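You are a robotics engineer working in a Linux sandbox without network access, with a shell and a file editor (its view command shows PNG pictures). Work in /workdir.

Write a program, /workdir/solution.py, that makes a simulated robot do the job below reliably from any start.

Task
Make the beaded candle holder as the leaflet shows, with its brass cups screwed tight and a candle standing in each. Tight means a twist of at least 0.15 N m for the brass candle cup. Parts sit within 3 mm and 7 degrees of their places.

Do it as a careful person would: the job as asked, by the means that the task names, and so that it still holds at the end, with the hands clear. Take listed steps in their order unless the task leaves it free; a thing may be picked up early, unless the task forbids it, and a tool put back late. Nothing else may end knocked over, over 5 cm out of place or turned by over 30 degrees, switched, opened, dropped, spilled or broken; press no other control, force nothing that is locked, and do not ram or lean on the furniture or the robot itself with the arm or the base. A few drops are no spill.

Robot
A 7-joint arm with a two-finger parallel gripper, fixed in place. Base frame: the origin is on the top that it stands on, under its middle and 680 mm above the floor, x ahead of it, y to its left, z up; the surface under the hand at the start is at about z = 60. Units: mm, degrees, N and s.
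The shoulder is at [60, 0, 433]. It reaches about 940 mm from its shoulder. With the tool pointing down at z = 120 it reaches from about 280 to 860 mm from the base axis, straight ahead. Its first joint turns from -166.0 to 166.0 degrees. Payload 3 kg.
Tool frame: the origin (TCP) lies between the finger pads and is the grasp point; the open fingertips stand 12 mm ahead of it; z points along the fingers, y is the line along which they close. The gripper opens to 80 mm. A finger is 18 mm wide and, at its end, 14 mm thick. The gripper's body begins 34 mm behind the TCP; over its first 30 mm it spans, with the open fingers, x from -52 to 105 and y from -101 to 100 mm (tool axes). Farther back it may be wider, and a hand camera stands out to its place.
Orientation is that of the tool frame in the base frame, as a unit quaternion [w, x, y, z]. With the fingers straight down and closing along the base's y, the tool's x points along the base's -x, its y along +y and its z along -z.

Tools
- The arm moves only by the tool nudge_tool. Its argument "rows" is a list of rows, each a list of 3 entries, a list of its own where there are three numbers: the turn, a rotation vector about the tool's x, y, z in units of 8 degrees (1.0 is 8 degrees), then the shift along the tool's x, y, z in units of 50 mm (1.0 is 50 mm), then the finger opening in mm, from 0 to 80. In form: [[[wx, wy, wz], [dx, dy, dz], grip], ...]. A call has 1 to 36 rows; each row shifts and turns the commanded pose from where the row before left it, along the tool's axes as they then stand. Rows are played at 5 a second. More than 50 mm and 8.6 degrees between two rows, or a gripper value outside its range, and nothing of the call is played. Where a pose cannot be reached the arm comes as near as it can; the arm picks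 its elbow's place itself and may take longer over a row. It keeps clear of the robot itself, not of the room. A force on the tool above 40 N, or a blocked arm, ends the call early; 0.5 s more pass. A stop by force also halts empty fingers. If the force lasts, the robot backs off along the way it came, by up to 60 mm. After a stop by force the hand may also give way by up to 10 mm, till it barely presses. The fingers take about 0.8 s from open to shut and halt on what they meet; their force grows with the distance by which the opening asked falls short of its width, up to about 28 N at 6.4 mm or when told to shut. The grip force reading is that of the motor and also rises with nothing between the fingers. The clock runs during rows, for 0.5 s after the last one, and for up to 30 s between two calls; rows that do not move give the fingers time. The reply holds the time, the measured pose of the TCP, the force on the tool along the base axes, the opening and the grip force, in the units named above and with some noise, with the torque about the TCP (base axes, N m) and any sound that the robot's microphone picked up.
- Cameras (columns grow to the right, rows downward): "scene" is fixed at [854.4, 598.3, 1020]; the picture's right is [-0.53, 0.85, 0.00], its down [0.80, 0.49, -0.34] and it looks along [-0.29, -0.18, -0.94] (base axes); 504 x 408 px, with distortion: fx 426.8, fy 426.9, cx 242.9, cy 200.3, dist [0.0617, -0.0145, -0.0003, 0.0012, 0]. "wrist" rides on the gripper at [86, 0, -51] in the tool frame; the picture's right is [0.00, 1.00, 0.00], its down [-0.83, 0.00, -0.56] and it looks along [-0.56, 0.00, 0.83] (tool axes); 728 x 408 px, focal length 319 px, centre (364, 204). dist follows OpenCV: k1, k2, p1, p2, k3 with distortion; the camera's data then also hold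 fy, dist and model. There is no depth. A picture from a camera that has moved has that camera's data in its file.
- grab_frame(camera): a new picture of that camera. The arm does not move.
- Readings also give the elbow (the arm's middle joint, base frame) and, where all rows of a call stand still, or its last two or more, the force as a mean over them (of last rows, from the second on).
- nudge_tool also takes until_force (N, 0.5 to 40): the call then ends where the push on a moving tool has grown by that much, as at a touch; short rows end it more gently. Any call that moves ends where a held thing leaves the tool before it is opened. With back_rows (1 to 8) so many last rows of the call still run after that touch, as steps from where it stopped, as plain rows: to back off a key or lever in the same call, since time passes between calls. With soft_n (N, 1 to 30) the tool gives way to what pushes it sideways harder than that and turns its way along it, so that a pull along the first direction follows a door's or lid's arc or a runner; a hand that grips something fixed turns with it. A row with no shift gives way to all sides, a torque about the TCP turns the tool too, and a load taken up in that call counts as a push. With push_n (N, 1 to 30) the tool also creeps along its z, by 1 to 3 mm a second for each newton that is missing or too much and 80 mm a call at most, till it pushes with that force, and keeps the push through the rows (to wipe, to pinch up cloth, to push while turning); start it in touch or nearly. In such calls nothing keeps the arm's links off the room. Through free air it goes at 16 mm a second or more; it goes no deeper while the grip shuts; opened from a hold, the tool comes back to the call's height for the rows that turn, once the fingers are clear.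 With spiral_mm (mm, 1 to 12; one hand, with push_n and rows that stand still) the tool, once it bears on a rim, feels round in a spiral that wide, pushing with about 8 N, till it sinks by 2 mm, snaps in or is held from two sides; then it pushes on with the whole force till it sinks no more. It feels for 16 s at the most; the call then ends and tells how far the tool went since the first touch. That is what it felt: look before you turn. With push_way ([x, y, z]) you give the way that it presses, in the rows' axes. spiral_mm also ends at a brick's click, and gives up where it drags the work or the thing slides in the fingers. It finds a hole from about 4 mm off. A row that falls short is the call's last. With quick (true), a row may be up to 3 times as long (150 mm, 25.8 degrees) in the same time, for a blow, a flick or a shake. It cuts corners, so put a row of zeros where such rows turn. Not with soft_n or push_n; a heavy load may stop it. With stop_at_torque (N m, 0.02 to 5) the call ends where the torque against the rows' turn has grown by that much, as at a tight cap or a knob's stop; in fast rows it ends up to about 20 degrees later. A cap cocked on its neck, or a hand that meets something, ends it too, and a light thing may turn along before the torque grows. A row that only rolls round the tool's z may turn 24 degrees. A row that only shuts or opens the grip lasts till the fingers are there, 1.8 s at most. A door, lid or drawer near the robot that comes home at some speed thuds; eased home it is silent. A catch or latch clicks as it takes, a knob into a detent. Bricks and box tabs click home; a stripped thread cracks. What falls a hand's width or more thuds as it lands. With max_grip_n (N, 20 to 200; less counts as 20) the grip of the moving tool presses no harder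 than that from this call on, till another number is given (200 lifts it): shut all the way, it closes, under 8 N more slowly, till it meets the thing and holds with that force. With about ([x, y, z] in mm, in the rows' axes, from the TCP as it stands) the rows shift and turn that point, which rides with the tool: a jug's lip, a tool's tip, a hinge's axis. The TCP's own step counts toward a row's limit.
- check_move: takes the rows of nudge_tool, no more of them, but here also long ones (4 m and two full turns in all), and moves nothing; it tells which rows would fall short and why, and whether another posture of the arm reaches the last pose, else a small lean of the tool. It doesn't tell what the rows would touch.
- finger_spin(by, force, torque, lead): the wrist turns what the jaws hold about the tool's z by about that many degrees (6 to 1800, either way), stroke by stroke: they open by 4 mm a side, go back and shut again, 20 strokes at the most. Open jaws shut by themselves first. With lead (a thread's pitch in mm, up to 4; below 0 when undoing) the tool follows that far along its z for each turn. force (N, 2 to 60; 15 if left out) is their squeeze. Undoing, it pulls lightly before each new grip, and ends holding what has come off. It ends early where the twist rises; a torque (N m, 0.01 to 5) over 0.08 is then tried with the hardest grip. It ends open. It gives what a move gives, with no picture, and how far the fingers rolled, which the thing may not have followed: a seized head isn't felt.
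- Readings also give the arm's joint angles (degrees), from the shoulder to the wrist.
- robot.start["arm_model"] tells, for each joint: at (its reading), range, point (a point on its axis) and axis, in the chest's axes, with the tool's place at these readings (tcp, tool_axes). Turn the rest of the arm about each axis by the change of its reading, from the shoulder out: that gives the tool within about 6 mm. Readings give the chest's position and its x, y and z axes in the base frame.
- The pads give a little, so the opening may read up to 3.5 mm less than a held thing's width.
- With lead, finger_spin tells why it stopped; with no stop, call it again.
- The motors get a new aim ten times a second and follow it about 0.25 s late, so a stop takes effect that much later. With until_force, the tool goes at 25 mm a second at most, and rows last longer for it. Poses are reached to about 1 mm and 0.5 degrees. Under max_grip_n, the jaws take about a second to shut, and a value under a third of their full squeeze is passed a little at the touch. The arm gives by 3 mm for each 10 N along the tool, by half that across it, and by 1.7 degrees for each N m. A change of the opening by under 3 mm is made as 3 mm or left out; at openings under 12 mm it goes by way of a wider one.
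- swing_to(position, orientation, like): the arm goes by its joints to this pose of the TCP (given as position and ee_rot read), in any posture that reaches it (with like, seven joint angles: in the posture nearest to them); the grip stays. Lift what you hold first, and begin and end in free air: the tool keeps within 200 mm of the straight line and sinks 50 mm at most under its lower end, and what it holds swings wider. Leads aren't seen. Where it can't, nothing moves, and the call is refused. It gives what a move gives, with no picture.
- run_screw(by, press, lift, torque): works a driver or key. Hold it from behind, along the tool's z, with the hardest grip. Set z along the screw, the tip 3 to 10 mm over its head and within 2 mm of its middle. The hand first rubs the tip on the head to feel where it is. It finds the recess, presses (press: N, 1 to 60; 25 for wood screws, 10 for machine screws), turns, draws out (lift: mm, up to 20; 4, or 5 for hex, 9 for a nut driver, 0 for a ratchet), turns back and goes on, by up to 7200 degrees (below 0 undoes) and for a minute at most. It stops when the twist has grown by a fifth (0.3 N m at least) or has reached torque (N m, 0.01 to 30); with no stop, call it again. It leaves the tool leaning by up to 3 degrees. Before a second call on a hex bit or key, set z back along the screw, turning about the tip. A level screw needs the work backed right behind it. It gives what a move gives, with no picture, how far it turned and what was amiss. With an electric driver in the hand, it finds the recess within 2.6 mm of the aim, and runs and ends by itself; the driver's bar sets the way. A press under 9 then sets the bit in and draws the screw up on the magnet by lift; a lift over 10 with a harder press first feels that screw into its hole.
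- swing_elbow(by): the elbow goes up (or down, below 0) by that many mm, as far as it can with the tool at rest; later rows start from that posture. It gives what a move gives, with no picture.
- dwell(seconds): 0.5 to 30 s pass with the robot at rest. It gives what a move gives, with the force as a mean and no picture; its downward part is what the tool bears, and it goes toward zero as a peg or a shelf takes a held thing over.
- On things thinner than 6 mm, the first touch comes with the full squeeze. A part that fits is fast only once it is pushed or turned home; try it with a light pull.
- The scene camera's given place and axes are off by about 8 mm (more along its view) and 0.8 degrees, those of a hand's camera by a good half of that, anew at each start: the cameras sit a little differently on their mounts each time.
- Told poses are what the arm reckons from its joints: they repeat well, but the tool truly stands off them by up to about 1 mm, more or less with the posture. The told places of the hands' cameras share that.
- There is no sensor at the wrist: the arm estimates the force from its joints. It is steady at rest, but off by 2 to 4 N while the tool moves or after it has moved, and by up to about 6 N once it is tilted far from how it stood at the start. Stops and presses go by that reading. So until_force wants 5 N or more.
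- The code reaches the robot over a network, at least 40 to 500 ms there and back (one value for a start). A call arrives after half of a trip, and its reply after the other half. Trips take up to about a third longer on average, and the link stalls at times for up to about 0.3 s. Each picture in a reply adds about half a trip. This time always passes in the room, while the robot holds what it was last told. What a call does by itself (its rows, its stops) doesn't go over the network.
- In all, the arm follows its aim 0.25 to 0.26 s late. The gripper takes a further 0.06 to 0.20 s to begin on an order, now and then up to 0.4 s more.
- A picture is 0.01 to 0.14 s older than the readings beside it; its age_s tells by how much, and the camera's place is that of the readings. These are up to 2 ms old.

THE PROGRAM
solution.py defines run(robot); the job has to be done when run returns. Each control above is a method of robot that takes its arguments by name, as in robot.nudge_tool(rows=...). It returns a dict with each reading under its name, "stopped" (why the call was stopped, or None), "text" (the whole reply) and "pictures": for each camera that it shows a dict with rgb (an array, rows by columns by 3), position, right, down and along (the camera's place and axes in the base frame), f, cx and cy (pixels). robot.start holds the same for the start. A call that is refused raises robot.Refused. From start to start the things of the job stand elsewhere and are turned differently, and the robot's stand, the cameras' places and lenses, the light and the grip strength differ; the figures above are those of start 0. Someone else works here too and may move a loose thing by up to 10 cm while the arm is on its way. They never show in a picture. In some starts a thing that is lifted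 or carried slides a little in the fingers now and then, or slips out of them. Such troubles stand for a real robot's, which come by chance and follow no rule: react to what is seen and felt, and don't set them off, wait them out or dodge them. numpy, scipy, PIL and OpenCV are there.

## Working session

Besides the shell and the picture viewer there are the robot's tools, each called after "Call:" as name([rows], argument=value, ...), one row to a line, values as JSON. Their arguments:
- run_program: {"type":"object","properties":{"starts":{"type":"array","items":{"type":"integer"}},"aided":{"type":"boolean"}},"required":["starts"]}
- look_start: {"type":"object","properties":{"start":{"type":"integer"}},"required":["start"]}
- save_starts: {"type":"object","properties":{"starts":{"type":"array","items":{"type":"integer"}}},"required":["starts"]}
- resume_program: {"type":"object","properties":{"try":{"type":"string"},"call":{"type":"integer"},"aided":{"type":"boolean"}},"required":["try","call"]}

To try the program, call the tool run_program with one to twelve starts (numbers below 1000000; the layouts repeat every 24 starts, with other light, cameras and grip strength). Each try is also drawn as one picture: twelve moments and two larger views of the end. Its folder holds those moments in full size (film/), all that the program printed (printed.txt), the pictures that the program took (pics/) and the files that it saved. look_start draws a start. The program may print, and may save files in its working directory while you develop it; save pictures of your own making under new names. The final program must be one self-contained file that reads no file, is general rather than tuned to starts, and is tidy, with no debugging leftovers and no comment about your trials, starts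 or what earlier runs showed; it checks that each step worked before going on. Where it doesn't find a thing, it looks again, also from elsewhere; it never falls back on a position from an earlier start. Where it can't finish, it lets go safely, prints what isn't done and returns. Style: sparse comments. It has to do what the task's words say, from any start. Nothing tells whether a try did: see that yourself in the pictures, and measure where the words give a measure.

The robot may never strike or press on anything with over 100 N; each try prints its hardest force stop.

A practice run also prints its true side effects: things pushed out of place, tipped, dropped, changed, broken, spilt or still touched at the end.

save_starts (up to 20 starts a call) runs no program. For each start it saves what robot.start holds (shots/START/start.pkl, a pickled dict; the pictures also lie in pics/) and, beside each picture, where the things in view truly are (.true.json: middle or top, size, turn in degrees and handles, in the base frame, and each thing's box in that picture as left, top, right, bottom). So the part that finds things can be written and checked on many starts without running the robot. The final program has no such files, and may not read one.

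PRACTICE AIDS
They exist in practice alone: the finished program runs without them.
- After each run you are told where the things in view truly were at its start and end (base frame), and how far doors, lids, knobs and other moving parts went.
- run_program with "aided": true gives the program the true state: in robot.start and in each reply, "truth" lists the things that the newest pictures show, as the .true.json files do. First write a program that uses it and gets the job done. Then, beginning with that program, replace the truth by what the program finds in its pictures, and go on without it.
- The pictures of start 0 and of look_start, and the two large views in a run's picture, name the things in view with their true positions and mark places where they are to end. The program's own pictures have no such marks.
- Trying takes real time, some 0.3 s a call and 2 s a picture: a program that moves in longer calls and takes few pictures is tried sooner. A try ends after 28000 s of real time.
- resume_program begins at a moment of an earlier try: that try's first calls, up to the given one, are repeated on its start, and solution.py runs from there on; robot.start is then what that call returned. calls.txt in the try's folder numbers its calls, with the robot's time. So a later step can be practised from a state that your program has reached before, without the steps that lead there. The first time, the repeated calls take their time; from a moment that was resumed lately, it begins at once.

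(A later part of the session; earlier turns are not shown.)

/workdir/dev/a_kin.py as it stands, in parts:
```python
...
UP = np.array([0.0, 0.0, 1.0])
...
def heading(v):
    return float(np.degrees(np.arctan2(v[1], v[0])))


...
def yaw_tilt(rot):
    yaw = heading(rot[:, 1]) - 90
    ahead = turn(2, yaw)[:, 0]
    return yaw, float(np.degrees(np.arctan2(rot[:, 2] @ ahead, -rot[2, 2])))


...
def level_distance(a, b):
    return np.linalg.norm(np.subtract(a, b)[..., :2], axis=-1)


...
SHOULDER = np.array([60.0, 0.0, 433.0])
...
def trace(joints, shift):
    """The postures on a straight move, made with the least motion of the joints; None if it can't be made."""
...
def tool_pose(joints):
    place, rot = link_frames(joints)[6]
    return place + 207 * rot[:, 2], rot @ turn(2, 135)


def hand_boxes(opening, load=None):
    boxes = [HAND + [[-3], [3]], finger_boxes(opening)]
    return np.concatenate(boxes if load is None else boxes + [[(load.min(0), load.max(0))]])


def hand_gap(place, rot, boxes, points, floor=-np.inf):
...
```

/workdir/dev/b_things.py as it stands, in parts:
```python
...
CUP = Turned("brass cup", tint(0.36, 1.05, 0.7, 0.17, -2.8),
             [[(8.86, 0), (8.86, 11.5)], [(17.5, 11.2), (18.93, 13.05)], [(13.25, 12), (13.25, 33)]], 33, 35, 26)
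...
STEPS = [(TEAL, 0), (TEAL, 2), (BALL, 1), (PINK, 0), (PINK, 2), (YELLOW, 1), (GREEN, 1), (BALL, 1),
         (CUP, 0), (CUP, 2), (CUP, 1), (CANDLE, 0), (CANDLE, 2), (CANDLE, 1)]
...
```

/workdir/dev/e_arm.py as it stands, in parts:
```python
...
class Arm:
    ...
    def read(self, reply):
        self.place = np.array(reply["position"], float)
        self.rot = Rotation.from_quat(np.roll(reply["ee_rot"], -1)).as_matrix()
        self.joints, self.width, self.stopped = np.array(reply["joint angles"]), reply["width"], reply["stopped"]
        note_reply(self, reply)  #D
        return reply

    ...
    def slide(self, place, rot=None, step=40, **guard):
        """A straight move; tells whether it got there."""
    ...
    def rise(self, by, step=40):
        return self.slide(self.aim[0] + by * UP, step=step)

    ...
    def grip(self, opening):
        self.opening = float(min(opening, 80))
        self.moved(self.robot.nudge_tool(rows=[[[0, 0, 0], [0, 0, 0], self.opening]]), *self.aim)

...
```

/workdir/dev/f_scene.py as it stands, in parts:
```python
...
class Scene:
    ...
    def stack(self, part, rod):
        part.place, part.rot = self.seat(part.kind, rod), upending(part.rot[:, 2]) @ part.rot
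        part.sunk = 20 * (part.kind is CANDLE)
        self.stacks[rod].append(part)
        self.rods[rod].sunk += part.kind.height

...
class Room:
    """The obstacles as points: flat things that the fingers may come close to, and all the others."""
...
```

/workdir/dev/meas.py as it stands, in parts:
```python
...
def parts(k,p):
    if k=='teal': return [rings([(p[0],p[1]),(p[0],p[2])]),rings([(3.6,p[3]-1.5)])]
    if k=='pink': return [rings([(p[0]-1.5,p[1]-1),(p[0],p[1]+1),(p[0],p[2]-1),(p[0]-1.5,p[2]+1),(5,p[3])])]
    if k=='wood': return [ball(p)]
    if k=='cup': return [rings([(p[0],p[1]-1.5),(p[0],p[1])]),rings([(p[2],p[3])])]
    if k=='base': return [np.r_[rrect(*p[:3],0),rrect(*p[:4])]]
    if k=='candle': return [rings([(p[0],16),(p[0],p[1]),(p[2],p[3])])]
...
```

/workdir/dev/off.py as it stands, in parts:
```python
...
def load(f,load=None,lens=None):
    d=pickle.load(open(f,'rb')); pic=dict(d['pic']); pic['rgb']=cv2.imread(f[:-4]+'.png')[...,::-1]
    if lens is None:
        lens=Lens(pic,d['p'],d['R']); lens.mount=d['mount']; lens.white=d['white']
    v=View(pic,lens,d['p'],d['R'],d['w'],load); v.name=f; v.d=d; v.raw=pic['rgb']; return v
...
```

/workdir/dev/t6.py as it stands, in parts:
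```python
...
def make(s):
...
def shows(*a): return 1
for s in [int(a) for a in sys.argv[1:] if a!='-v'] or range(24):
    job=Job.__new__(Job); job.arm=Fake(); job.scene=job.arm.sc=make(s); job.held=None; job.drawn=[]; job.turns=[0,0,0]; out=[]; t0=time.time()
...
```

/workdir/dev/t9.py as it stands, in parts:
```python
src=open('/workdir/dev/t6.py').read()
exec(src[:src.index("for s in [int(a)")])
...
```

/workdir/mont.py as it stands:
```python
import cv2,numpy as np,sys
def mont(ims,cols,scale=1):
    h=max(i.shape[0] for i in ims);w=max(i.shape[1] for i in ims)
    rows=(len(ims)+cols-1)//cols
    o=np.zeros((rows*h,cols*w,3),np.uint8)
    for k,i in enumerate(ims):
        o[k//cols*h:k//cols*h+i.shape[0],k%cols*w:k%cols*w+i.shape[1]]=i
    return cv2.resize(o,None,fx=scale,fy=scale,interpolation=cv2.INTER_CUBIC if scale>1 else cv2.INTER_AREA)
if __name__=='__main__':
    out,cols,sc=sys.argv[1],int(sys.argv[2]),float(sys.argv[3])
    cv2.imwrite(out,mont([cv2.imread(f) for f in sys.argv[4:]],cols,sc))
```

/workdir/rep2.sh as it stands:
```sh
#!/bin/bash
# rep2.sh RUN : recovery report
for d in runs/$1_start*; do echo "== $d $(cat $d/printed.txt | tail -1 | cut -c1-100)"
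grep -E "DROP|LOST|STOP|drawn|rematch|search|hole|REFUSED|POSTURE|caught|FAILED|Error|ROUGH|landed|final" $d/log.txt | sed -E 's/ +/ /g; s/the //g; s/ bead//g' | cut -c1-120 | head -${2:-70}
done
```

```bash
cd /workdir && ./rep2.sh 027 90 | grep -v "slipped out" | awk '/no room/{c++; if(c>1&&last~/no room/)next} {last=$0; print}'
```

```text
== runs/027_start28 Stopped: the hand has no room at the candle. Not done: candle on rod 2
 79 p12 DROP teal [719.2 246.9 154.5]
 95 p15 search teal 2 best 0.94 [725.2 330.9 71.1] [ 0.1 -0.2 10. ] true [0.8 1.1 0.9] tilt 180
 114 p18 search teal 1 best 1.00 [725.3 330.9 71.6] [ 0.1 -0. 10. ] true [0.7 1.1 0.4] tilt 180
 168 p23 DROP teal [638.3 246.4 177.6]
 191 p26 search teal 1 best 0.98 [706.2 176.8 81.3] [ 3.4 9.4 -0.1] true [0.8 1.2 0.7] tilt 90
 210 p29 search teal 1 best 1.00 [706.2 177.4 81.6] [ 2.8 9.6 -0.1] true [0.8 0.6 0.4] tilt 90
 210 p29 choose cost 104.0 ROUGH
 229 p30 LOST teal had to be put down
 248 p33 search teal 1 best 0.86 [643.6 472.5 73.1] [-0. 10. 0.] true [0.4 0.5 0.9] tilt 90
 268 p36 search teal 1 best 0.98 [643.2 472.8 73.1] [-0. 10. -0.1] true [0.8 0.2 0.9] tilt 90
 288 p37 LOST teal had to be put down
 304 p40 search teal 1 best 0.94 [651.5 486.7 70.7] [ 0.2 0. 10. ] true [0.5 1.3 1.3] tilt 0
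 324 p43 search teal 1 best 1.03 [651.7 487.1 70.8] [ 0. 0.1 10. ] true [0.3 0.9 1.2] tilt 0
 373 p47 DROP wooden [713.9 313.4 181.8]
 394 p50 search wooden 10 best 0.45 None None None
 413 p53 search wooden 10 best 0.47 [931.1 31.6 73.6] [ 0. 0. 10.] true [-178.1 139.4 9.4] tilt 0
 413 p53 hole 0.01 [-3.1 -5.1 8. ]
 432 p56 search wooden 1 best 0.45 None None None
 432 p56 LOST wooden is not in its place
 451 p59 search wooden 10 best 0.45 None None None
 469 p62 search wooden 10 best 0.45 None None None
 487 p65 search wooden 10 best 0.71 [668.7 456.9 73.7] [ 0. 0. 10.] true [0.3 0.1 2.3] tilt 60
 487 p65 hole 0.47 [-2. -8.8 4.4]
 506 p68 search wooden 1 best 0.76 [668.4 456.7 74.8] [ 0. 0. 10.] true [0.6 0.3 1.2] tilt 60
 506 p68 hole 0.82 [-2.5 -8.4 4.9]
 550 p72 DROP pink [709.3 293.8 176.2]
 566 p75 search pink 1 best 1.00 [712.8 298.3 73.6] [-4.3 2.8 8.6] true [0.2 0.7 0.4] tilt 30
 586 p78 search pink 1 best 0.99 [712.7 298.5 73. ] [-3.7 2.6 8.9] true [0.3 0.5 1. ] tilt 30
 636 p82 DROP pink [638.5 363.5 179.7]
 658 p85 search pink 2 best 0.96 [704.6 420.2 66. ] [-0.1 -0. 10. ] true [0.4 0.8 2. ] tilt 0
 677 p88 search pink 1 best 0.97 [704.5 420.2 67. ] [-0.3 -0.1 10. ] true [0.5 0.8 1. ] tilt 0
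 717 p92 DROP yellow [653.9 202.8 158.2]
 738 p95 search yellow 6 best 0.74 [654.6 195.9 79.8] [-5.9 0.3 8.1] true [ 0.4 0.1 -0.8] tilt 0
 760 p98 search yellow 1 best 0.73 [653.5 195.5 79. ] [-0.3 1.2 9.9] true [ 1.5 0.5 -0. ] tilt 0
 805 p102 DROP green [435.5 449.7 174.3]
 824 p105 search green 1 best 0.99 [448.4 436.5 71.2] [ 3.3 -3.5 8.8] true [0.6 0.5 1.8] tilt 27
 844 p108 search green 1 best 0.97 [448.3 436.8 72.6] [ 3.9 -2.6 8.8] true [0.7 0.2 0.4] tilt 27
 894 p112 DROP wooden [623.6 367.3 216.7]
 913 p115 search wooden 10 best 0.45 None None None
 932 p118 search wooden 10 best 0.76 [742.7 372.2 74.2] [ 0. 0. 10.] true [ 1.3 -0.2 1.8] tilt 84
 932 p118 hole 0.00 [ 7.8 -4.2 4.6]
 951 p121 search wooden 1 best 0.72 [743. 372. 74.9] [ 0. 0. 10.] true [1. 0. 1.1] tilt 84
 951 p121 hole 0.14 [ -0.3 -10. 0.8]
 951 p121 choose cost 104.0 ROUGH
 974 p122 LOST wooden had to be put down
 988 p125 search wooden 10 best 0.82 [638.7 474.3 74.2] [ 0. 0. 10.] true [0.3 0.7 1.8] tilt 96
 988 p125 hole 0.00 [ 9.5 -2.6 1.8]
1007 p128 search wooden 1 best 0.77 [638.4 474.4 75.1] [ 0. 0. 10.] true [0.6 0.6 0.9] tilt 96
1007 p128 hole 0.07 [-9.8 1.8 0.1]
1023 p129 REFUSED [ 36.2 56.4 0.6 54.1 10.6 80.1 -136. ] [ 17.1 61.9 2.4 59.9 51.2 113.8 45. ]
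1025 p129 REFUSED [ 35.9 54.7 1.1 50.8 10.1 85.1 -134.9] [ 16.8 57.3 2.6 61.8 52. 115.5 47.3]
1026 p129 REFUSED [ 35.6 54.3 1.6 44.8 9.6 91.3 -133.8] [ 16.3 53.5 3. 62.5 53.1 117.4 50.2]
1070 p132 DROP brass cup [616.7 411.2 221.3]
1086 p135 search brass cup 10 best 0.88 [609.4 442. 76. ] [ 5.1 -5.9 6.3] true [0.6 1. 1. ] tilt 51
1106 p138 search brass cup 1 best 0.92 [609.4 442.2 76.1] [ 5.2 -5.6 6.4] true [0.6 0.8 0.9] tilt 51
1151 p142 DROP brass cup [472.4 451.8 199.2]
1169 p145 search brass cup 10 best 0.92 [447.4 344.6 76.3] [ 8.4 4.8 -2.7] true [0.6 0.4 0.7] tilt 106
1190 p148 search brass cup 1 best 0.93 [447.4 344.8 76.4] [ 8.2 4.9 -2.9] true [0.6 0.2 0.6] tilt 106
1213 p149 LOST brass cup had to be put down
1234 p152 search brass cup 10 best 0.95 [683.8 485.5 75.2] [-2.5 7.3 6.3] true [1.2 0.5 1.8] tilt 51
1254 p155 search brass cup 1 best 0.93 [684. 485.7 75.6] [-2.4 7.4 6.3] true [1. 0.3 1.4] tilt 51
1270 p156 REFUSED [ 37.8 60.5 -2. 56.8 12.8 60.2 102.5] [ 53. 67. 1.1 50.2 -35. 113.9 -35.4]
1271 p156 REFUSED [ 37.8 57.3 -2.2 55.6 12.4 64.4 103.3] [ 53.1 62.3 1. 52.2 -35.5 116.2 -36.9]
1272 p156 REFUSED [ 37.8 54.3 -2.3 54.6 12.2 68.3 104. ] [ 53.5 58.8 0.8 52.2 -36.1 119.1 -39.1]
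1289 p158 choose cost 106.0 ROUGH
1317 p159 LOST brass cup had to be put down
1338 p162 rematch base 0.71 [-70. 75. -0.] 4.77310435486541
1338 p162 rematch board 0.62 [-40. 50. -0.] -7.245465178681997
1338 p162 search brass cup 10 best 0.97 [641.7 494.6 75.8] [5.3 5.6 6.3] true [0.3 0.4 1.2] tilt 51
1362 p165 search brass cup 1 best 0.91 [641.7 494.7 76.1] [5.5 5.4 6.3] true [0.3 0.3 0.9] tilt 51
1384 p166 DROP brass cup [657.6 467.1 161. ]
1400 p169 search brass cup 10 best 0.90 [611. 500. 75.2] [0.7 7.8 6.2] true [1. 1. 1.8] tilt 52
1420 p172 search brass cup 1 best 0.88 [611. 500.1 75.8] [0.3 7.9 6.2] true [1. 0.9 1.2] tilt 52
1456 p176 caught? -0.12065244779621764
1467 p179 caught? -0.14444331974986824
1477 p182 caught? 0.2300962020085393
1488 p185 caught? -0.5283344246082606
1500 p188 caught? -0.9719059063678515
1510 p191 caught? -0.06668688627490837
== runs/027_start33 Stopped: the hand has no room at the brass cup. Not done: brass cup on rod 2, candle on rod 1, candl
 80 p12 DROP teal [376.6 274.3 95.5]
 104 p15 search teal 1 best 0.94 [423. 186.2 11.3] [-0. -0.1 10. ] true [1. 0.8 0.7] tilt 0
 124 p18 search teal 1 best 0.91 [422.8 186.7 11.3] [ 0.1 0. 10. ] true [1.2 0.3 0.7] tilt 0
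 175 p22 DROP teal [512.9 188.4 134.1]
 193 p25 search teal 1 best 0.92 [570.2 37.1 12.3] [ 9.9 1.6 -0. ] true [0.8 0.9 1.7] tilt 90
 215 p28 search teal 1 best 0.94 [569.7 38.3 13.7] [9.8 1.9 0. ] true [ 1.3 -0.3 0.3] tilt 90
 271 p32 DROP wooden [436.8 232.2 132.6]
 282 p33 POSTURE [27.1, 0.0, 3.5, 145.9, -19.2, 43.3, -45.8] [-17.4 -0.2 48. 146.1 -19.1 43.1 -46. ]
 287 p34 POSTURE [26.9, 0.0, 5.7, 145.8, 19.5, 43.5, 45.8] [104.3 -0.1 -71.6 145.9 19.2 43.1 46. ]
 293 p35 search wooden 10 best 0.96 [276. 226.9 22.7] [ 0. 0. 10.] true [2. 1.1 1.3] tilt 64
 293 p35 hole 0.41 [2.9 8.3 4.8]
 310 p38 search wooden 1 best 0.75 [277.5 227.2 23.4] [ 0. 0. 10.] true [0.5 0.8 0.6] tilt 64
 310 p38 hole 0.85 [3.3 8. 5. ]
 363 p42 DROP pink [399.5 123.3 114.7]
 385 p45 search pink 2 best 1.01 [464.4 171.2 6.4] [ 0. 0.3 10. ] true [ 1.6 -0.2 1.6] tilt 0
 406 p48 search pink 1 best 0.96 [464.6 171.4 7.6] [-0.1 0.2 10. ] true [ 1.4 -0.4 0.4] tilt 0
 459 p52 DROP pink [375.8 178.5 116.8]
 481 p55 search pink 2 best 0.94 [417.3 178.4 7.7] [ 0.1 0. 10. ] true [0.7 0.6 0.3] tilt 180
 501 p58 search pink 1 best 0.96 [417.3 179.1 7.6] [ 0. 0.3 10. ] true [ 0.7 -0.1 0.4] tilt 180
 555 p62 DROP yellow [381.8 285.2 123.2]
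 571 p64 POSTURE [32.1, -1.8, 11.0, 148.2, 20.1, 42.6, 45.5] [ 51.8 -1.8 -8.8 148.2 19.1 42.6 46. ]
 576 p65 search yellow 6 best 0.76 [380.6 313.8 19.8] [ 0.2 -0.2 10. ] true [2.4 0.2 2.2] tilt 136
 596 p68 search yellow 1 best 0.69 [381.7 312.8 21.8] [ 0.5 -6.4 7.7] true [1.3 1.2 0.2] tilt 136
 648 p72 DROP green [575.6 249.6 133.6]
 672 p75 search green 1 best 1.00 [511.1 303.2 7.2] [-0.3 0.2 10. ] true [ 1.9 -0.2 0.8] tilt 0
 694 p78 search green 1 best 0.96 [511.6 303.1 7.7] [ 0.1 0.2 10. ] true [ 1.4 -0.1 0.3] tilt 0
 744 p82 DROP wooden [336.2 225.8 82.6]
 765 p85 search wooden 10 best 1.01 [329.4 216.7 23.8] [ 0. 0. 10.] true [0.6 0.3 0.2] tilt 60
 765 p85 hole 0.36 [2.9 8.3 4.8]
 785 p88 search wooden 1 best 0.88 [329.4 217.2 24.2] [ 0. 0. 10.] true [ 0.6 -0.2 -0.2] tilt 60
 785 p88 hole 0.96 [3. 8. 5.2]
 836 p92 DROP brass cup [593.6 234.5 191. ]
 860 p95 search brass cup 10 best 0.93 [574.5 242.2 39.1] [-6.4 4.8 6. ] true [ 1.5 -0.2 1.9] tilt 52
 884 p98 search brass cup 1 best 0.91 [574.8 242.3 40.3] [-6.2 5. 6.1] true [ 1.2 -0.3 0.7] tilt 52
 933 p102 DROP brass cup [702.6 155. 132.2]
 954 p105 search brass cup 10 best 0.78 [733.9 170.2 23.7] [ 8.7 4. -2.8] true [ 1.1 -0.2 1.3] tilt 107
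 976 p108 search brass cup 1 best 0.84 [733.8 170.1 24.6] [ 8.7 3.9 -3.1] true [ 1.2 -0.1 0.4] tilt 107
 990 p109 REFUSED [ 14.7 57. 1. 96. 16.7 7.5 -25.1] [ 23.1 57.4 0.2 97.1 122.1 -27.8 -59.2]
 992 p109 REFUSED [ 15.2 51.9 0.3 99.2 16.5 9.5 -24.5] [ 26.5 47.7 -2.4 108.6 122.7 -26. -57.2]
 994 p109 REFUSED [ 16. 46. -0.8 102. 16. 12.6 -23.5] [ 26.9 39.1 -2. 116.1 124. -27.1 -58.5]
 998 p109 REFUSED [ 11.4 -11.4 -3.5 131. -0.8 60.7 53.3] [ 26.8 44.8 -2.4 111.3 123. -26.2 -57.5]
 998 p109 REFUSED [ 11.4 -11.4 -3.5 131. -0.8 60.7 53.3] [ 26.6 36.3 -1.6 118.3 124.6 -27.7 -59.3]
 998 p109 REFUSED [ 11.4 -11.4 -3.5 131. -0.8 60.7 53.3] [ 47.1 19.8 -15.9 142.4 122.7 -22.8 -48.5]
1003 p109 REFUSED [ 12.8 -11.6 -5. 131.3 -0.9 60.1 -15.5] [ 26.8 44.8 -2.4 111.3 123. -26.2 -57.5]
1003 p109 REFUSED [ 12.8 -11.6 -5. 131.3 -0.9 60.1 -15.5] [ 26.6 36.3 -1.6 118.3 124.6 -27.7 -59.3]
1003 p109 REFUSED [ 12.8 -11.6 -5. 131.3 -0.9 60.1 -15.5] [ 47.1 19.8 -15.9 142.4 122.7 -22.8 -48.5]
1003 p109 LOST there is no clear way
1038 p112 LOST brass cup had to be put down
1055 p115 search brass cup 10 best 0.85 [612.5 25.6 15.3] [-9.6 -0.2 -2.7] true [ 1.5 -0.6 1.7] tilt 107
1077 p118 search brass cup 1 best 0.79 [612.7 25.8 16.2] [-9.6 -0.4 -2.7] true [ 1.3 -0.8 0.8] tilt 107
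1109 p122 caught? 0.0
1121 p125 caught? 0.0
1135 p128 caught? 0.0
1149 p131 caught? 0.0
1163 p134 caught? 0.0
1178 p137 caught? 0.0
1192 p140 caught? 0.0
1204 p143 caught? 0.0
1215 p143 LOST brass cup had to be put down
1235 p146 search brass cup 9 best 0.88 [612.2 40.6 15.9] [-7.5 -2. 6.3] true [ 1.8 -0.6 1.1] tilt 51
1257 p149 search brass cup 1 best 0.80 [612.7 40.8 15.9] [-7.3 -1.7 6.7] true [ 1.3 -0.8 1.1] tilt 51
1296 p152 LOST hand has no room at brass cup
```

```bash
cd /workdir && awk '$1>=1254 && $1<=1345' runs/027_start28/log.txt | sed -E 's/ +/ /g' | cut -c1-170
```

```text
1254 p154 travel [663.4 493.4 205.7] yaw -22 tilt -5 height 147 [37.6 62.3 1.5 53.1 3.3 67. 59. ]
1254 p155 search brass cup 1 best 0.93 [684. 485.7 75.6] [-2.4 7.4 6.3] true [1. 0.3 1.4] tilt 51
1254 p155 choose cost 7.2 
1260 p155 travel [680.7 495.7 139.1] yaw -72 tilt -10 height 80 [ 37.3 68.9 -0.9 52.5 12.5 55.9 102. ]
1262 p156 pre [ 0.5 -0.1 0. ] shows 0.98 true [0.5 0.4 1.4] tilt 51 drift [0. 0. 0.]
1267 p156 grip 26.6 [ 0.6 -0.6 0.4]
1270 p156 REFUSED [ 37.8 60.5 -2. 56.8 12.8 60.2 102.5] [ 53. 67. 1.1 50.2 -35. 113.9 -35.4]
1271 p156 REFUSED [ 37.8 57.3 -2.2 55.6 12.4 64.4 103.3] [ 53.1 62.3 1. 52.2 -35.5 116.2 -36.9]
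1272 p156 REFUSED [ 37.8 54.3 -2.3 54.6 12.2 68.3 104. ] [ 53.5 58.8 0.8 52.2 -36.1 119.1 -39.1]
1272 p156 VIA
1280 p156 travel [527.3 419.2 199.5] yaw -270 tilt -61 height 140 [ 52.9 68.8 1.1 49. -34.9 113.4 -35. ]
1281 p157 aim base [0.4 0. 0.1] part [-0.1 0.2 -0.5] [-0. -0.1 -0. ] shows [10. 10.] w 26.6 drift [0.1 0.1 0.4] true [0.7 0.5 1.4] tilt 0
1286 p157 put (0, 0) sunk 2.6 of 7.0 [-0.2 0.5] [-0.4 0.5] stopped F [1.5, -2.6, 1.9]
1289 p158 seen 1.00 [-0.1 0.2 4.1] true [0.1 0.8 1.4] tilt 0 base yaw 135.2
1289 p158 brass cup 1
1289 p158 choose cost 106.0 ROUGH
1294 p158 travel [610.1 441.1 135.4] yaw -137 tilt 20 height 121 [ 38.7 65.6 0.6 55.6 -1.9 78.8 -183. ]
1297 p159 pre [ 0.1 -0.5 0. ] shows 0.73 true [0.7 1.4 0.9] tilt 51 drift [-0.1 0.1 -0.1]
1302 p159 grip 38.0 [0.3 0.4 0.1]
1312 p159 travel [642.4 495. 101.7] yaw -45 tilt 20 height 88 [ 44.4 67.8 -0.5 60.4 -24.4 54.1 104. ]
1317 p159 LOST the brass cup had to be put down
1327 p159 travel [663.3 511.7 320.9] yaw -140 tilt -15 height 262 [ 40.4 42.9 -0.1 75.5 0.1 46.6 -180. ]
1332 p160 travel [641. 447.7 320.9] yaw -260 tilt -15 height 262 [ 41.8 45.9 -1.4 65. -12.2 77.1 -56. ]
1337 p161 travel [596.7 499. 320.9] yaw -20 tilt -15 height 262 [38.7 45.8 1.6 65.3 12.1 77. 56. ]
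1338 p162 follow base 0.25 None
1338 p162 rematch base 0.71 [-70. 75. -0.] 4.77310435486541
1338 p162 follow base 0.94 [-8.5 3.3 0. ]
1338 p162 follow board 0.25 None
1338 p162 rematch board 0.62 [-40. 50. -0.] -7.245465178681997
1338 p162 follow orange bead 0.52 [ 0.6 -0.2 0. ]
1338 p162 search brass cup 10 best 0.97 [641.7 494.6 75.8] [5.3 5.6 6.3] true [0.3 0.4 1.2] tilt 51
```

View /workdir/runs/027_start28/film.png

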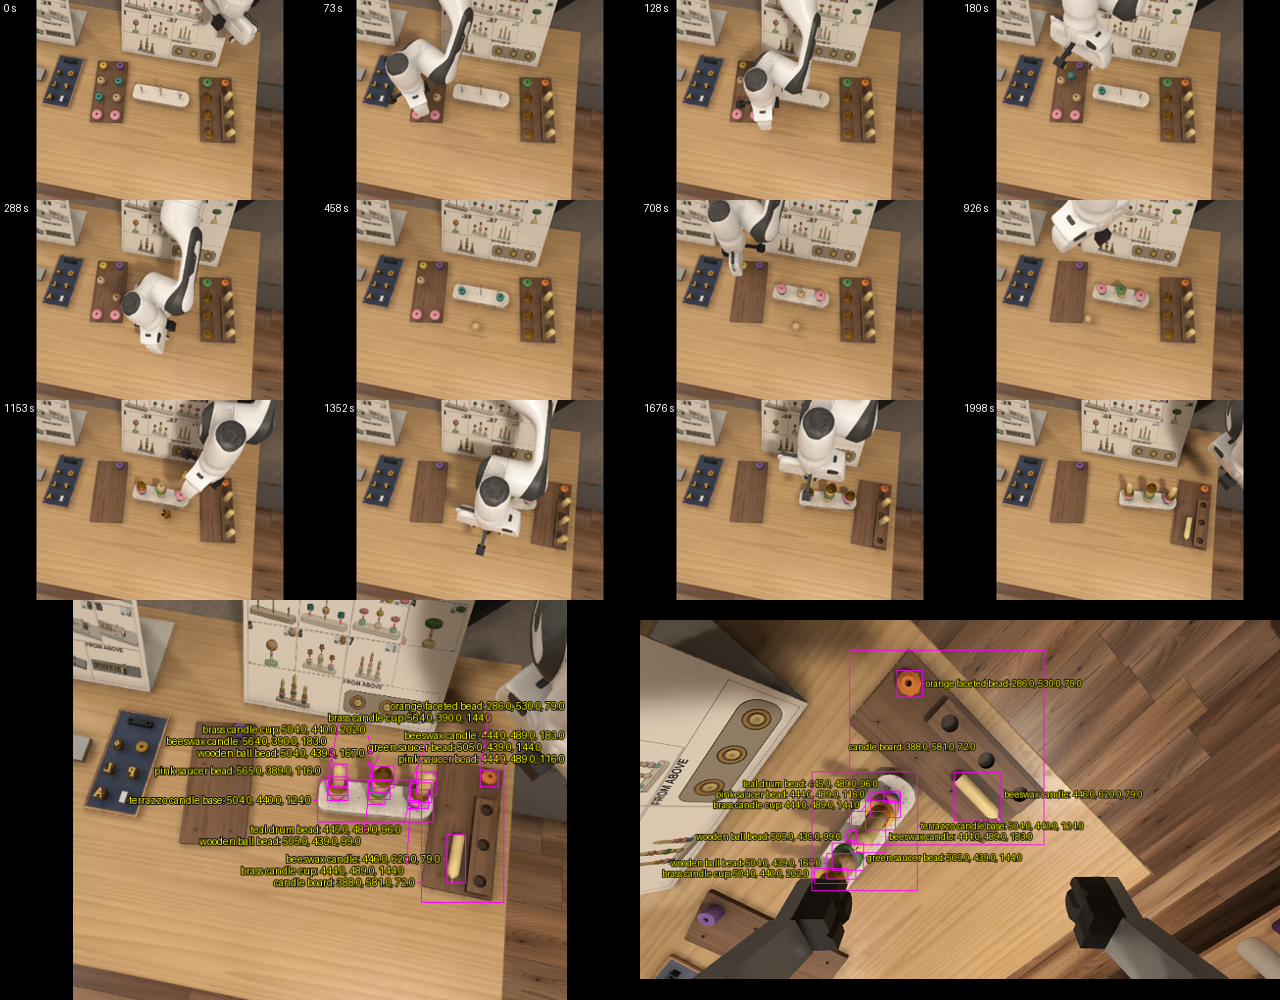

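```bash
cd /workdir && python3 - <<'EOF'
import pickle
for n in (157,158,159,160,161):
    d=pickle.load(open('runs/027_start28/v%03d.pkl'%n,'rb'))
    print(n,d['p'],[(t['name'][:8],t['centre']) for t in d['truth'] if 'base' in t['name'] or 'board' in t['name'] or 'orange' in t['name'] or 'cup' in t['name']])
EOF
grep -n "" runs/027_start28/calls.txt | awk -F'[ :]+' '{print}' | grep -E " 1(28[5-9]|29[0-9]|3[0-2][0-9])(\.| )" | cut -c1-170 | head -40; python3 mont.py v/m.png 2 0.8 runs/027_start28/v158.png runs/027_start28/v159.png runs/027_start28/v160.png runs/027_start28/v161.png
```

```text
157 [527.6 418.8 199.6] [('brass ca', [610.0, 443.0, 77.0]), ('brass ca', [639.0, 309.0, 144.0]), ('brass ca', [528.0, 419.0, 188.0]), ('terrazzo', [583.0, 364.0, 124.0]), ('candle b', [427.0, 532.0, 72.0])]
158 [527.1 417.9 201.2] [('brass ca', [610.0, 443.0, 77.0]), ('brass ca', [638.0, 309.0, 144.0]), ('brass ca', [527.0, 419.0, 144.0]), ('terrazzo', [583.0, 364.0, 124.0]), ('candle b', [427.0, 532.0, 72.0])]
159 [610.3 441.  135.9] [('brass ca', [610.0, 443.0, 77.0]), ('brass ca', [638.0, 309.0, 144.0]), ('brass ca', [527.0, 419.0, 144.0]), ('terrazzo', [583.0, 364.0, 124.0]), ('candle b', [427.0, 532.0, 72.0])]
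160 [663.6 511.7 320.9] [('brass ca', [642.0, 495.0, 77.0]), ('brass ca', [565.0, 393.0, 144.0]), ('brass ca', [444.0, 491.0, 144.0]), ('terrazzo', [505.0, 442.0, 124.0]), ('candle b', [388.0, 581.0, 72.0])]
161 [641.5 447.4 321. ] [('brass ca', [642.0, 495.0, 77.0]), ('brass ca', [565.0, 393.0, 144.0]), ('brass ca', [444.0, 491.0, 144.0]), ('terrazzo', [505.0, 442.0, 124.0]), ('bead boa', [745.0, 222.0, 67.0])]
754:754 1286.0 s nudge_tool
755:755 1287.0 s nudge_tool
756:756 1288.2 s nudge_tool
757:757 1289.2 s dwell
758:758 1289.3 s grab_frame
759:759 1294.4 s swing_to
760:760 1295.5 s nudge_tool
761:761 1296.3 s nudge_tool
762:762 1297.4 s dwell
763:763 1297.5 s grab_frame
764:764 1298.5 s nudge_tool
765:765 1300.4 s nudge_tool
766:766 1301.9 s nudge_tool
767:767 1303.3 s nudge_tool
768:768 1304.9 s nudge_tool
769:769 1312.4 s swing_to
770:770 1313.4 s nudge_tool
771:771 1315.8 s nudge_tool
772:772 1317.1 s nudge_tool
773:773 1318.5 s nudge_tool
774:774 1319.6 s nudge_tool
775:775 1327.2 s swing_to
776:776 1328.2 s dwell
777:777 1328.3 s grab_frame
```

View /workdir/v/m.png

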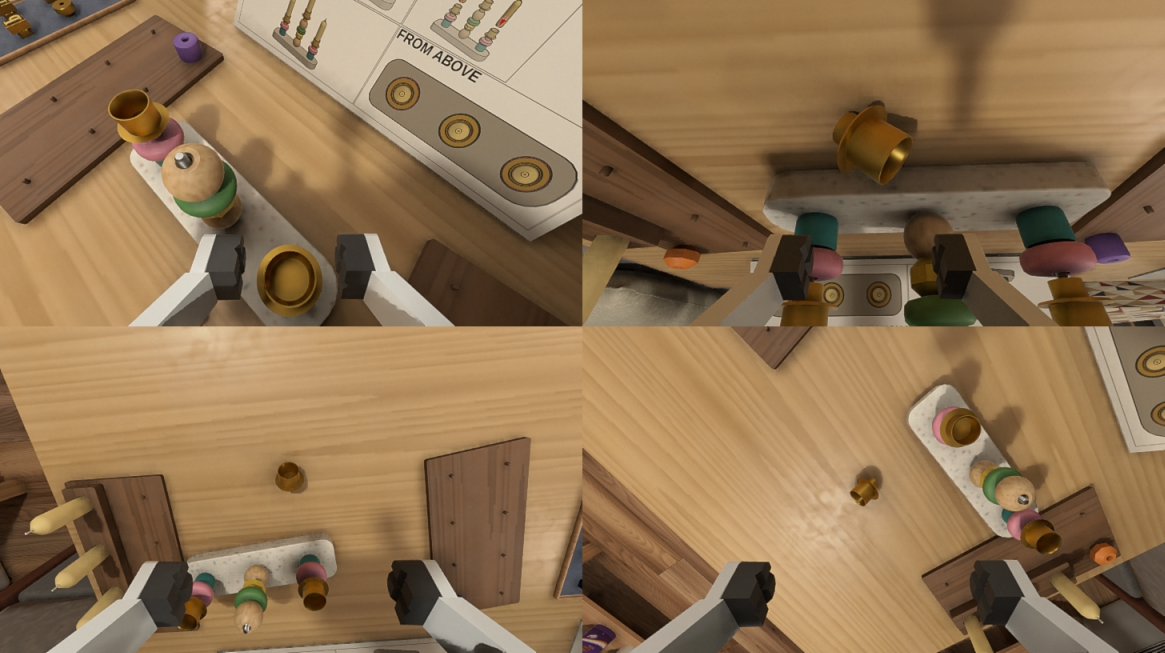

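```bash
cd /workdir && head -c 600 runs/027_start28/calls.txt; ls runs/027_start28 | grep -v '^v' ; ls runs/027_start28/film | head -20; cat > /tmp/r.py <<'EOF'
src=open('/workdir/dev/t6.py').read()
exec(src[:src.index("for s in [int(a)")])
sc=make(4)
def pop(kind):
    p=max((p for p in sc.parts if p.kind is kind),key=lambda p:level_distance(p.place,SHOULDER)); sc.parts.remove(p); return p
for kind,rod in STEPS[:10]: sc.stack(pop(kind),rod)
pop(CUP); room=Room(sc); print(sc.base.place,heading(sc.base.rot[:,0]))
def show(a,b,o):
    for q in np.linspace(a,b,15):
        p,R=tool_pose(q); print(p,np.round(yaw_tilt(R)),'%.0f'%hand_gap(p,R,hand_boxes(o),room.tall),end=' | ')
    print()
a=np.array([38.7,65.6,0.6,55.6,-1.9,78.8,-183]); b=np.array([44.4,67.8,-0.5,60.4,-24.4,54.1,104.])
a1=trace(a,(60+88-tool_pose(a)[0][2])*UP)[-1]; b1=trace(b,(60+88-tool_pose(b)[0][2])*UP)[-1]
show(a1,b1,38)
b2=trace(b,30*UP)[-1]
show(b2,np.array([40.4,42.9,-0.1,75.5,0.1,46.6,-180]),80)
EOF
python3 /tmp/r.py
```

```text
1 1.2 s nudge_tool
2 7.4 s swing_to
3 8.4 s dwell
4 8.5 s grab_frame
5 10.2 s swing_to
6 11.2 s dwell
7 11.3 s grab_frame
8 13.2 s swing_to
9 14.2 s dwell
10 14.3 s grab_frame
11 16.5 s swing_to
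12 17.6 s dwell
13 17.7 s grab_frame
14 34.2 s swing_to
15 35.3 s dwell
16 35.4 s grab_frame
17 37.8 s swing_to
18 38.9 s dwell
19 38.9 s grab_frame
20 41.6 s swing_to
21 42.7 s dwell
22 42.8 s grab_frame
23 44.6 s swing_to
24 45.7 s dwell
25 45.8 s grab_frame
26 48.3 s swing_to
27 49.4 s dwell
28 49.4 s grab_frame
29 52.3 s swing_to
30 53.4 s dwell
31 53.4 s grab_frame
32 56.2 s swing_to
33 57.3 s dwecalls.txt
film
film.png
log.txt
pics
printed.txt
solution.py
00_0s.png
01_73s.png
02_128s.png
03_180s.png
04_288s.png
05_458s.png
06_708s.png
07_926s.png
08_1153s.png
09_1352s.png
10_1676s.png
11_1998s.png
[583. 364.  60.] 135.0
[610. 441. 148.] [-137.   20.] 25 | [614. 443. 147.] [-156.   17.] 25 | [617. 445. 146.] [-175.   12.] 25 | [621. 448. 145.] [-195.    4.] 16 | [624. 451. 145.] [-215.   -4.] 16 | [627. 454. 144.] [-235.  -11.] 25 | [629. 458. 144.] [-254.  -15.] 25 | [632. 461. 144.] [ 88. -16.] 25 | [634. 465. 144.] [ 70. -14.] 23 | [636. 470. 145.] [ 51. -10.] 25 | [638. 474. 145.] [31. -3.] 25 | [639. 479. 146.] [11.  5.] 25 | [641. 484. 146.] [-9. 13.] 25 | [641. 490. 147.] [-27.  18.] 25 | [642. 495. 148.] [-45.  20.] 22 | 
[642. 495. 132.] [-45.  20.] 17 | [644. 498. 144.] [-27.  18.] 25 | [646. 500. 157.] [-8. 15.] 25 | [647. 503. 170.] [11. 11.] 25 | [649. 505. 183.] [30.  7.] 25 | [651. 506. 196.] [49.  3.] 25 | [653. 508. 210.] [69.  0.] 25 | [654. 509. 223.] [88. -2.] 25 | [656. 510. 237.] [-253.   -4.] 25 | [657. 511. 251.] [-234.   -6.] 25 | [659. 512. 265.] [-215.   -8.] 25 | [660. 512. 279.] [-196.  -10.] 25 | [661. 512. 293.] [-177.  -12.] 25 | [662. 512. 307.] [-158.  -13.] 25 | [663. 512. 321.] [-140.  -15.] 25 | 
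```

```bash
cd /workdir && cat dev/a_kin.py > solution.py && cat >> solution.py <<'EOF'

def run(robot):
    np.set_printoptions(precision=0, suppress=True)
    def tell(tag, r):
        t = robot.grab_frame(camera="scene")["truth"]
        print(tag, np.array(r["position"]), np.array(r["joint angles"]), r["stopped"], [(x["name"][:8], x["centre"]) for x in t if "base" in x["name"] or "candle board" in x["name"]])
    tell("start", robot.start)
    b = np.array([44.4, 67.8, -0.5, 60.4, -24.4, 54.1, 104.])
    q = trace(b, (robot.start["position"][2] - tool_pose(b)[0][2]) * UP)[-1]
    place, rot = tool_pose(q)
    r = robot.swing_to(position=place.tolist(), orientation=np.roll(Rotation.from_matrix(rot).as_quat(), 1).tolist(), like=q.tolist())
    tell("swung", r); print(r["text"][:300])
EOF
```

```text
(no output)
```

Call:
resume_program(try="027_start28", call=768, aided=true)

```text
start 28: the program ran to its end; ended at 1313 s after 3 calls; force stops 0; side effects: none; picture: runs/028_start28/film.png
truly, at the start (base frame, mm): teal drum bead middle [695.0, 214.0, 80.0], turned 143.0 degrees; pink saucer bead middle [839.0, 287.0, 76.0], turned 143.0 degrees; wooden ball bead middle [738.0, 272.0, 83.0], turned 143.0 degrees; yellow faceted bead middle [710.0, 113.0, 79.0], turned 143.0 degrees; green saucer bead middle [391.0, 423.0, 76.0], turned 143.0 degrees; wooden ball bead middle [753.0, 171.0, 83.0], turned 143.0 degrees; teal drum bead middle [796.0, 229.0, 80.0], turned 143.0 degrees; pink saucer bead middle [781.0, 330.0, 76.0], turned 143.0 degrees; beeswax candle middle [462.0, 640.0, 111.0], turned 143.0 degrees; beeswax candle middle [419.0, 582.0, 111.0], turned 143.0 degrees; beeswax candle middle [376.0, 524.0, 111.0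], turned 143.0 degrees; brass candle cup middle [520.0, 597.0, 85.0], turned 53.0 degrees; brass candle cup middle [477.0, 539.0, 85.0], turned 53.0 degrees; brass candle cup middle [434.0, 481.0, 85.0], turned 53.0 degrees; candle holder leaflet middle [389.0, 170.0, 193.0], turned 135.0 degrees; orange faceted bead middle [334.0, 466.0, 79.0], turned 143.0 degrees
truly, at the end (base frame, mm): teal drum bead middle [528.0, 419.0, 96.0], turned 143.0 degrees; pink saucer bead middle [528.0, 419.0, 116.0], turned -81.0 degrees; wooden ball bead middle [583.0, 364.0, 167.0], turned 131.0 degrees; yellow faceted bead middle [584.0, 364.0, 125.0], turned -110.0 degrees; green saucer bead middle [584.0, 364.0, 144.0], turned 4.0 degrees; wooden ball bead middle [584.0, 365.0, 99.0], turned 163.0 degrees; teal drum bead middle [640.0, 309.0, 96.0], turned -36.0 degrees; pink saucer bead middle [639.0, 309.0, 116.0], turned -65.0 degrees; beeswax candle middle [462.0, 640.0, 111.0], turned 143.0 degrees; beeswax candle middle [419.0, 582.0, 111.0], turned 143.0 degrees; brass candle cup middle [602.0, 445.0, 77.0], turned 149.0 degrees; brass candle cup middle [639.0, 309.0, 144.0], turned 109.0 degrees; terrazzo candle base middle [584.0, 364.0, 124.0], turned 135.0 degrees; candle board middle [427.0, 532.0, 72.0], turned 143.0 degrees; bead board middle [745.0, 222.0, 67.0], turned 143.0 degrees; purple drum bead middle [652.0, 155.0, 80.0], turned 143.0 degrees
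start [612. 443. 174.] [  36.   62.    5.   57.   -5.   81. -182.] None [('terrazzo', [584.0, 364.0, 124.0]), ('candle b', [427.0, 532.0, 72.0])]
swung [642. 496. 174.] [ 45.  59.  -0.  66. -23.  58. 102.] None [('terrazzo', [584.0, 364.0, 124.0]), ('candle b', [427.0, 532.0, 72.0])]
clock: 1312.6
position: [642.1, 495.8, 174.1]
ee_rot: [0.16, 0.376, 0.91, -0.068]
contact_force: [1.4, -0.4, -0.7]
torque: [-0.07, 0.38, 0.21]
width: 0.0
gripper_force: 27.6
joint angles: [44.6, 59.0, -0.5, 65.5, -23.4, 57.6, 102.2]
elbow: [283.9, 219.9, 525.0]
chest position: [0.1, -0.0, 433.0]
che
```

```bash
cd /workdir && cat dev/a_kin.py > solution.py && cat >> solution.py <<'EOF'

def run(robot):
    np.set_printoptions(precision=0, suppress=True)
    def tell(tag, r):
        t = robot.grab_frame(camera="scene")["truth"]
        print(tag, np.array(r["position"]), np.array(r["joint angles"]), r["stopped"], [(x["name"][:8], x["centre"]) for x in t if "base" in x["name"] or "candle board" in x["name"]])
    def swing(q):
        place, rot = tool_pose(q)
        tell("swung", robot.swing_to(position=place.tolist(), orientation=np.roll(Rotation.from_matrix(rot).as_quat(), 1).tolist(), like=q.tolist()))
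    def down(r, by, g):
        rot = Rotation.from_quat(np.roll(r["ee_rot"], -1)).as_matrix()
        tell("down", robot.nudge_tool(rows=[[[0, 0, 0], (-by * UP @ rot / 50).tolist(), g]]))
    down(robot.start, 27, 38)
    b = np.array([44.4, 67.8, -0.5, 60.4, -24.4, 54.1, 104.])
    swing(trace(b, (147 - tool_pose(b)[0][2]) * UP)[-1])
    down(robot.dwell(seconds=0.5), 17, 80)
    swing(np.array([40.4,42.9,-0.1,75.5,0.1,46.6,-180]))
EOF
```

```text
(no output)
```

Call:
resume_program(try="027_start28", call=768, aided=true)

```text
start 28: the program ran to its end; ended at 1324 s after 9 calls; force stops 0; side effects: none; picture: runs/029_start28/film.png
truly, at the start (base frame, mm): teal drum bead middle [695.0, 214.0, 80.0], turned 143.0 degrees; pink saucer bead middle [839.0, 287.0, 76.0], turned 143.0 degrees; wooden ball bead middle [738.0, 272.0, 83.0], turned 143.0 degrees; yellow faceted bead middle [710.0, 113.0, 79.0], turned 143.0 degrees; green saucer bead middle [391.0, 423.0, 76.0], turned 143.0 degrees; wooden ball bead middle [753.0, 171.0, 83.0], turned 143.0 degrees; teal drum bead middle [796.0, 229.0, 80.0], turned 143.0 degrees; pink saucer bead middle [781.0, 330.0, 76.0], turned 143.0 degrees; beeswax candle middle [462.0, 640.0, 111.0], turned 143.0 degrees; beeswax candle middle [419.0, 582.0, 111.0], turned 143.0 degrees; beeswax candle middle [376.0, 524.0, 111.0], turned 143.0 degrees; brass candle cup middle [520.0, 597.0, 85.0], turned 53.0 degrees; brass candle cup middle [477.0, 539.0, 85.0], turned 53.0 degrees; brass candle cup middle [434.0, 481.0, 85.0], turned 53.0 degrees; candle holder leaflet middle [389.0, 170.0, 193.0], turned 135.0 degrees; orange faceted bead middle [334.0, 466.0, 79.0], turned 143.0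 degrees
truly, at the end (base frame, mm): teal drum bead middle [528.0, 419.0, 96.0], turned 143.0 degrees; pink saucer bead middle [528.0, 419.0, 116.0], turned -81.0 degrees; wooden ball bead middle [583.0, 364.0, 167.0], turned 131.0 degrees; yellow faceted bead middle [584.0, 364.0, 125.0], turned -110.0 degrees; green saucer bead middle [584.0, 364.0, 144.0], turned 4.0 degrees; wooden ball bead middle [584.0, 365.0, 99.0], turned 163.0 degrees; teal drum bead middle [640.0, 309.0, 96.0], turned -36.0 degrees; pink saucer bead middle [639.0, 309.0, 116.0], turned -65.0 degrees; beeswax candle middle [462.0, 640.0, 111.0], turned 143.0 degrees; beeswax candle middle [419.0, 582.0, 111.0], turned 143.0 degrees; beeswax candle middle [376.0, 524.0, 111.0], turned 143.0 degrees; brass candle cup middle [602.0, 445.0, 77.0], turned 149.0 degrees; brass candle cup middle [639.0, 309.0, 144.0], turned 109.0 degrees; brass candle cup middle [490.0, 461.0, 77.0], turned 56.0 degrees; terrazzo candle base middle [584.0, 364.0, 124.0], turned 135.0 degrees; candle board middle [427.0, 532.0, 72.0], turned 143.0 degrees
down [612. 443. 147.] [  36.   65.    5.   56.   -6.   79. -182.] None [('terrazzo', [584.0, 364.0, 124.0]), ('candle b', [427.0, 532.0, 72.0])]
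swung [642. 496. 148.] [ 46.  62.  -2.  65. -22.  55. 102.] None [('terrazzo', [584.0, 364.0, 124.0]), ('candle b', [427.0, 532.0, 72.0])]
down [642. 496. 130.] [ 46.  64.  -2.  63. -22.  55. 102.] None [('terrazzo', [584.0, 364.0, 124.0]), ('candle b', [427.0, 532.0, 72.0])]
swung [663. 512. 322.] [  38.   43.    3.   75.   -3.   47. -178.] None [('terrazzo', [584.0, 364.0, 124.0]), ('candle b', [427.0, 532.0, 72.0])]
```

```bash
cd /workdir && cat dev/a_kin.py > solution.py && cat >> solution.py <<'EOF'

def run(robot):
    np.set_printoptions(precision=0, suppress=True)
    def tell(tag, r):
        t = robot.grab_frame(camera="scene")["truth"]
        b = [x["centre"] for x in t if "base" in x["name"]]
        print(tag, np.array(r["position"]), np.array(r["joint angles"]), r["stopped"], b)
        return not b or abs(b[0][0] - 584) < 3
    def swing(q):
        place, rot = tool_pose(q)
        return tell("swung", robot.swing_to(position=place.tolist(), orientation=np.roll(Rotation.from_matrix(rot).as_quat(), 1).tolist(), like=q.tolist()))
    a = np.array([38.7,65.6,0.6,55.6,-1.9,78.8,-183]); b = np.array([44.4, 67.8, -0.5, 60.4, -24.4, 54.1, 104.])
    at = lambda q, z: trace(q, (z - tool_pose(q)[0][2]) * UP)[-1]
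    for z in (146, 140, 134, 128, 122):
        swing(at(a, z))
        if not swing(at(b, z)):
            break
        swing(at(b, 200)); swing(at(a, 200))
EOF
sed -i 's/        swing(at(b, 200)); swing(at(a, 200))/        for q in (at(b, 200), at(a, 200)):\n            place, rot = tool_pose(q)\n            robot.swing_to(position=place.tolist(), orientation=np.roll(Rotation.from_matrix(rot).as_quat(), 1).tolist(), like=q.tolist())/' solution.py
```

```text
(no output)
```

Call:
resume_program(try="027_start28", call=768, aided=true)

```text
start 28: the program ran to its end; ended at 1391 s after 30 calls; force stops 0; side effects: none; picture: runs/030_start28/film.png
truly, at the start (base frame, mm): teal drum bead middle [695.0, 214.0, 80.0], turned 143.0 degrees; pink saucer bead middle [839.0, 287.0, 76.0], turned 143.0 degrees; wooden ball bead middle [738.0, 272.0, 83.0], turned 143.0 degrees; yellow faceted bead middle [710.0, 113.0, 79.0], turned 143.0 degrees; green saucer bead middle [391.0, 423.0, 76.0], turned 143.0 degrees; wooden ball bead middle [753.0, 171.0, 83.0], turned 143.0 degrees; teal drum bead middle [796.0, 229.0, 80.0], turned 143.0 degrees; pink saucer bead middle [781.0, 330.0, 76.0], turned 143.0 degrees; beeswax candle middle [462.0, 640.0, 111.0], turned 143.0 degrees; beeswax candle middle [419.0, 582.0, 111.0], turned 143.0 degrees; beeswax candle middle [376.0, 524.0, 111.0], turned 143.0 degrees; brass candle cup middle [520.0, 597.0, 85.0], turned 53.0 degrees; brass candle cup middle [477.0, 539.0, 85.0], turned 53.0 degrees; brass candle cup middle [434.0, 481.0, 85.0], turned 53.0 degrees; candle holder leaflet middle [389.0, 170.0, 193.0], turned 135.0 degrees; orange faceted bead middle [334.0, 466.0, 79.0],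 turned 143.0 degrees
truly, at the end (base frame, mm): teal drum bead middle [528.0, 419.0, 96.0], turned 143.0 degrees; pink saucer bead middle [528.0, 419.0, 116.0], turned -81.0 degrees; wooden ball bead middle [583.0, 364.0, 167.0], turned 131.0 degrees; yellow faceted bead middle [584.0, 364.0, 125.0], turned -110.0 degrees; green saucer bead middle [584.0, 364.0, 144.0], turned 4.0 degrees; wooden ball bead middle [584.0, 365.0, 99.0], turned 163.0 degrees; teal drum bead middle [640.0, 309.0, 96.0], turned -36.0 degrees; pink saucer bead middle [639.0, 309.0, 116.0], turned -65.0 degrees; beeswax candle middle [462.0, 640.0, 111.0], turned 143.0 degrees; beeswax candle middle [419.0, 582.0, 111.0], turned 143.0 degrees; beeswax candle middle [376.0, 524.0, 111.0], turned 143.0 degrees; brass candle cup middle [602.0, 445.0, 77.0], turned 149.0 degrees; brass candle cup middle [639.0, 309.0, 144.0], turned 109.0 degrees; brass candle cup middle [490.0, 461.0, 77.0], turned 56.0 degrees; terrazzo candle base middle [584.0, 364.0, 124.0], turned 135.0 degrees; candle board middle [427.0, 532.0, 72.0], turned 143.0 degrees
swung [610. 441. 147.] [  38.   64.    3.   56.   -4.   79. -182.] None [[584.0, 364.0, 124.0]]
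swung [642. 496. 146.] [ 45.  62.  -1.  64. -23.  56. 103.] None [[584.0, 364.0, 124.0]]
swung [611. 441. 141.] [  37.   65.    3.   55.   -4.   79. -182.] None [[584.0, 364.0, 124.0]]
swung [642. 496. 140.] [ 45.  63.  -2.  64. -22.  55. 102.] None [[584.0, 364.0, 124.0]]
swung [611. 441. 134.] [  37.   66.    4.   55.   -4.   79. -182.] None [[584.0, 364.0, 124.0]]
swung [642. 495. 134.] [ 46.  63.  -2.  64. -22.  55. 102.] None [[584.0, 364.0, 124.0]]
swung [611. 441. 128.] [  37.   67.    4.   55.   -5.   79. -182.] None [[584.0, 364.0, 124.0]]
swung [642. 496. 129.] [ 46.  64.  -3.  63. -22.  54. 102.] None [[584.0, 364.0, 124.0]]
swung [610. 441. 122.] [  36.   67.    5.   54.   -6.   78. -182.] None [[584.0, 364.0, 124.0]]
swung [642. 496. 122.] [ 46.  65.  -3.  62. -22.  54. 103.] None [[584.0, 364.0, 124.0]]
```

```bash
cd /workdir && cat dev/a_kin.py dev/b_things.py dev/c_view.py dev/e_arm.py | grep -v '#D$' > solution.py && cat >> solution.py <<'EOF'

def run(robot):
    np.set_printoptions(precision=0, suppress=True)
    robot.start["pictures"]["wrist"] = robot.grab_frame(camera="wrist")["pictures"]["wrist"]
    arm = Arm(robot)
    def tell(tag):
        t = robot.grab_frame(camera="scene")["truth"]
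        print(tag, arm.place, arm.width, arm.stopped, [x["centre"] for x in t if "base" in x["name"]])
    a = np.array([38.7,65.6,0.6,55.6,-1.9,78.8,-183]); b = np.array([44.4, 67.8, -0.5, 60.4, -24.4, 54.1, 104.])
    at = lambda q, z: trace(q, (z - tool_pose(q)[0][2]) * UP)[-1]
    arm.grip(56); arm.slide(np.array([602, 445, 135.])); arm.slide(np.array([602, 445, 80.]), step=5, until_force=12); arm.grip(0); tell("grip")
    arm.rise(40, step=10); arm.slide(np.array([610, 441, 147.]), step=25)
    arm.swing(at(b, 147)); tell("swung")
    arm.slide(np.array([642.4, 495, 101.7]), step=25); arm.slide(np.array([642.4, 495, 80.7]), step=2.5, until_force=8); arm.grip(40); tell("down")
    arm.rise(50, step=15); arm.grip(80)
    arm.swing(np.array([40.4,42.9,-0.1,75.5,0.1,46.6,-180])); tell("away")
EOF
```

```text
(no output)
```

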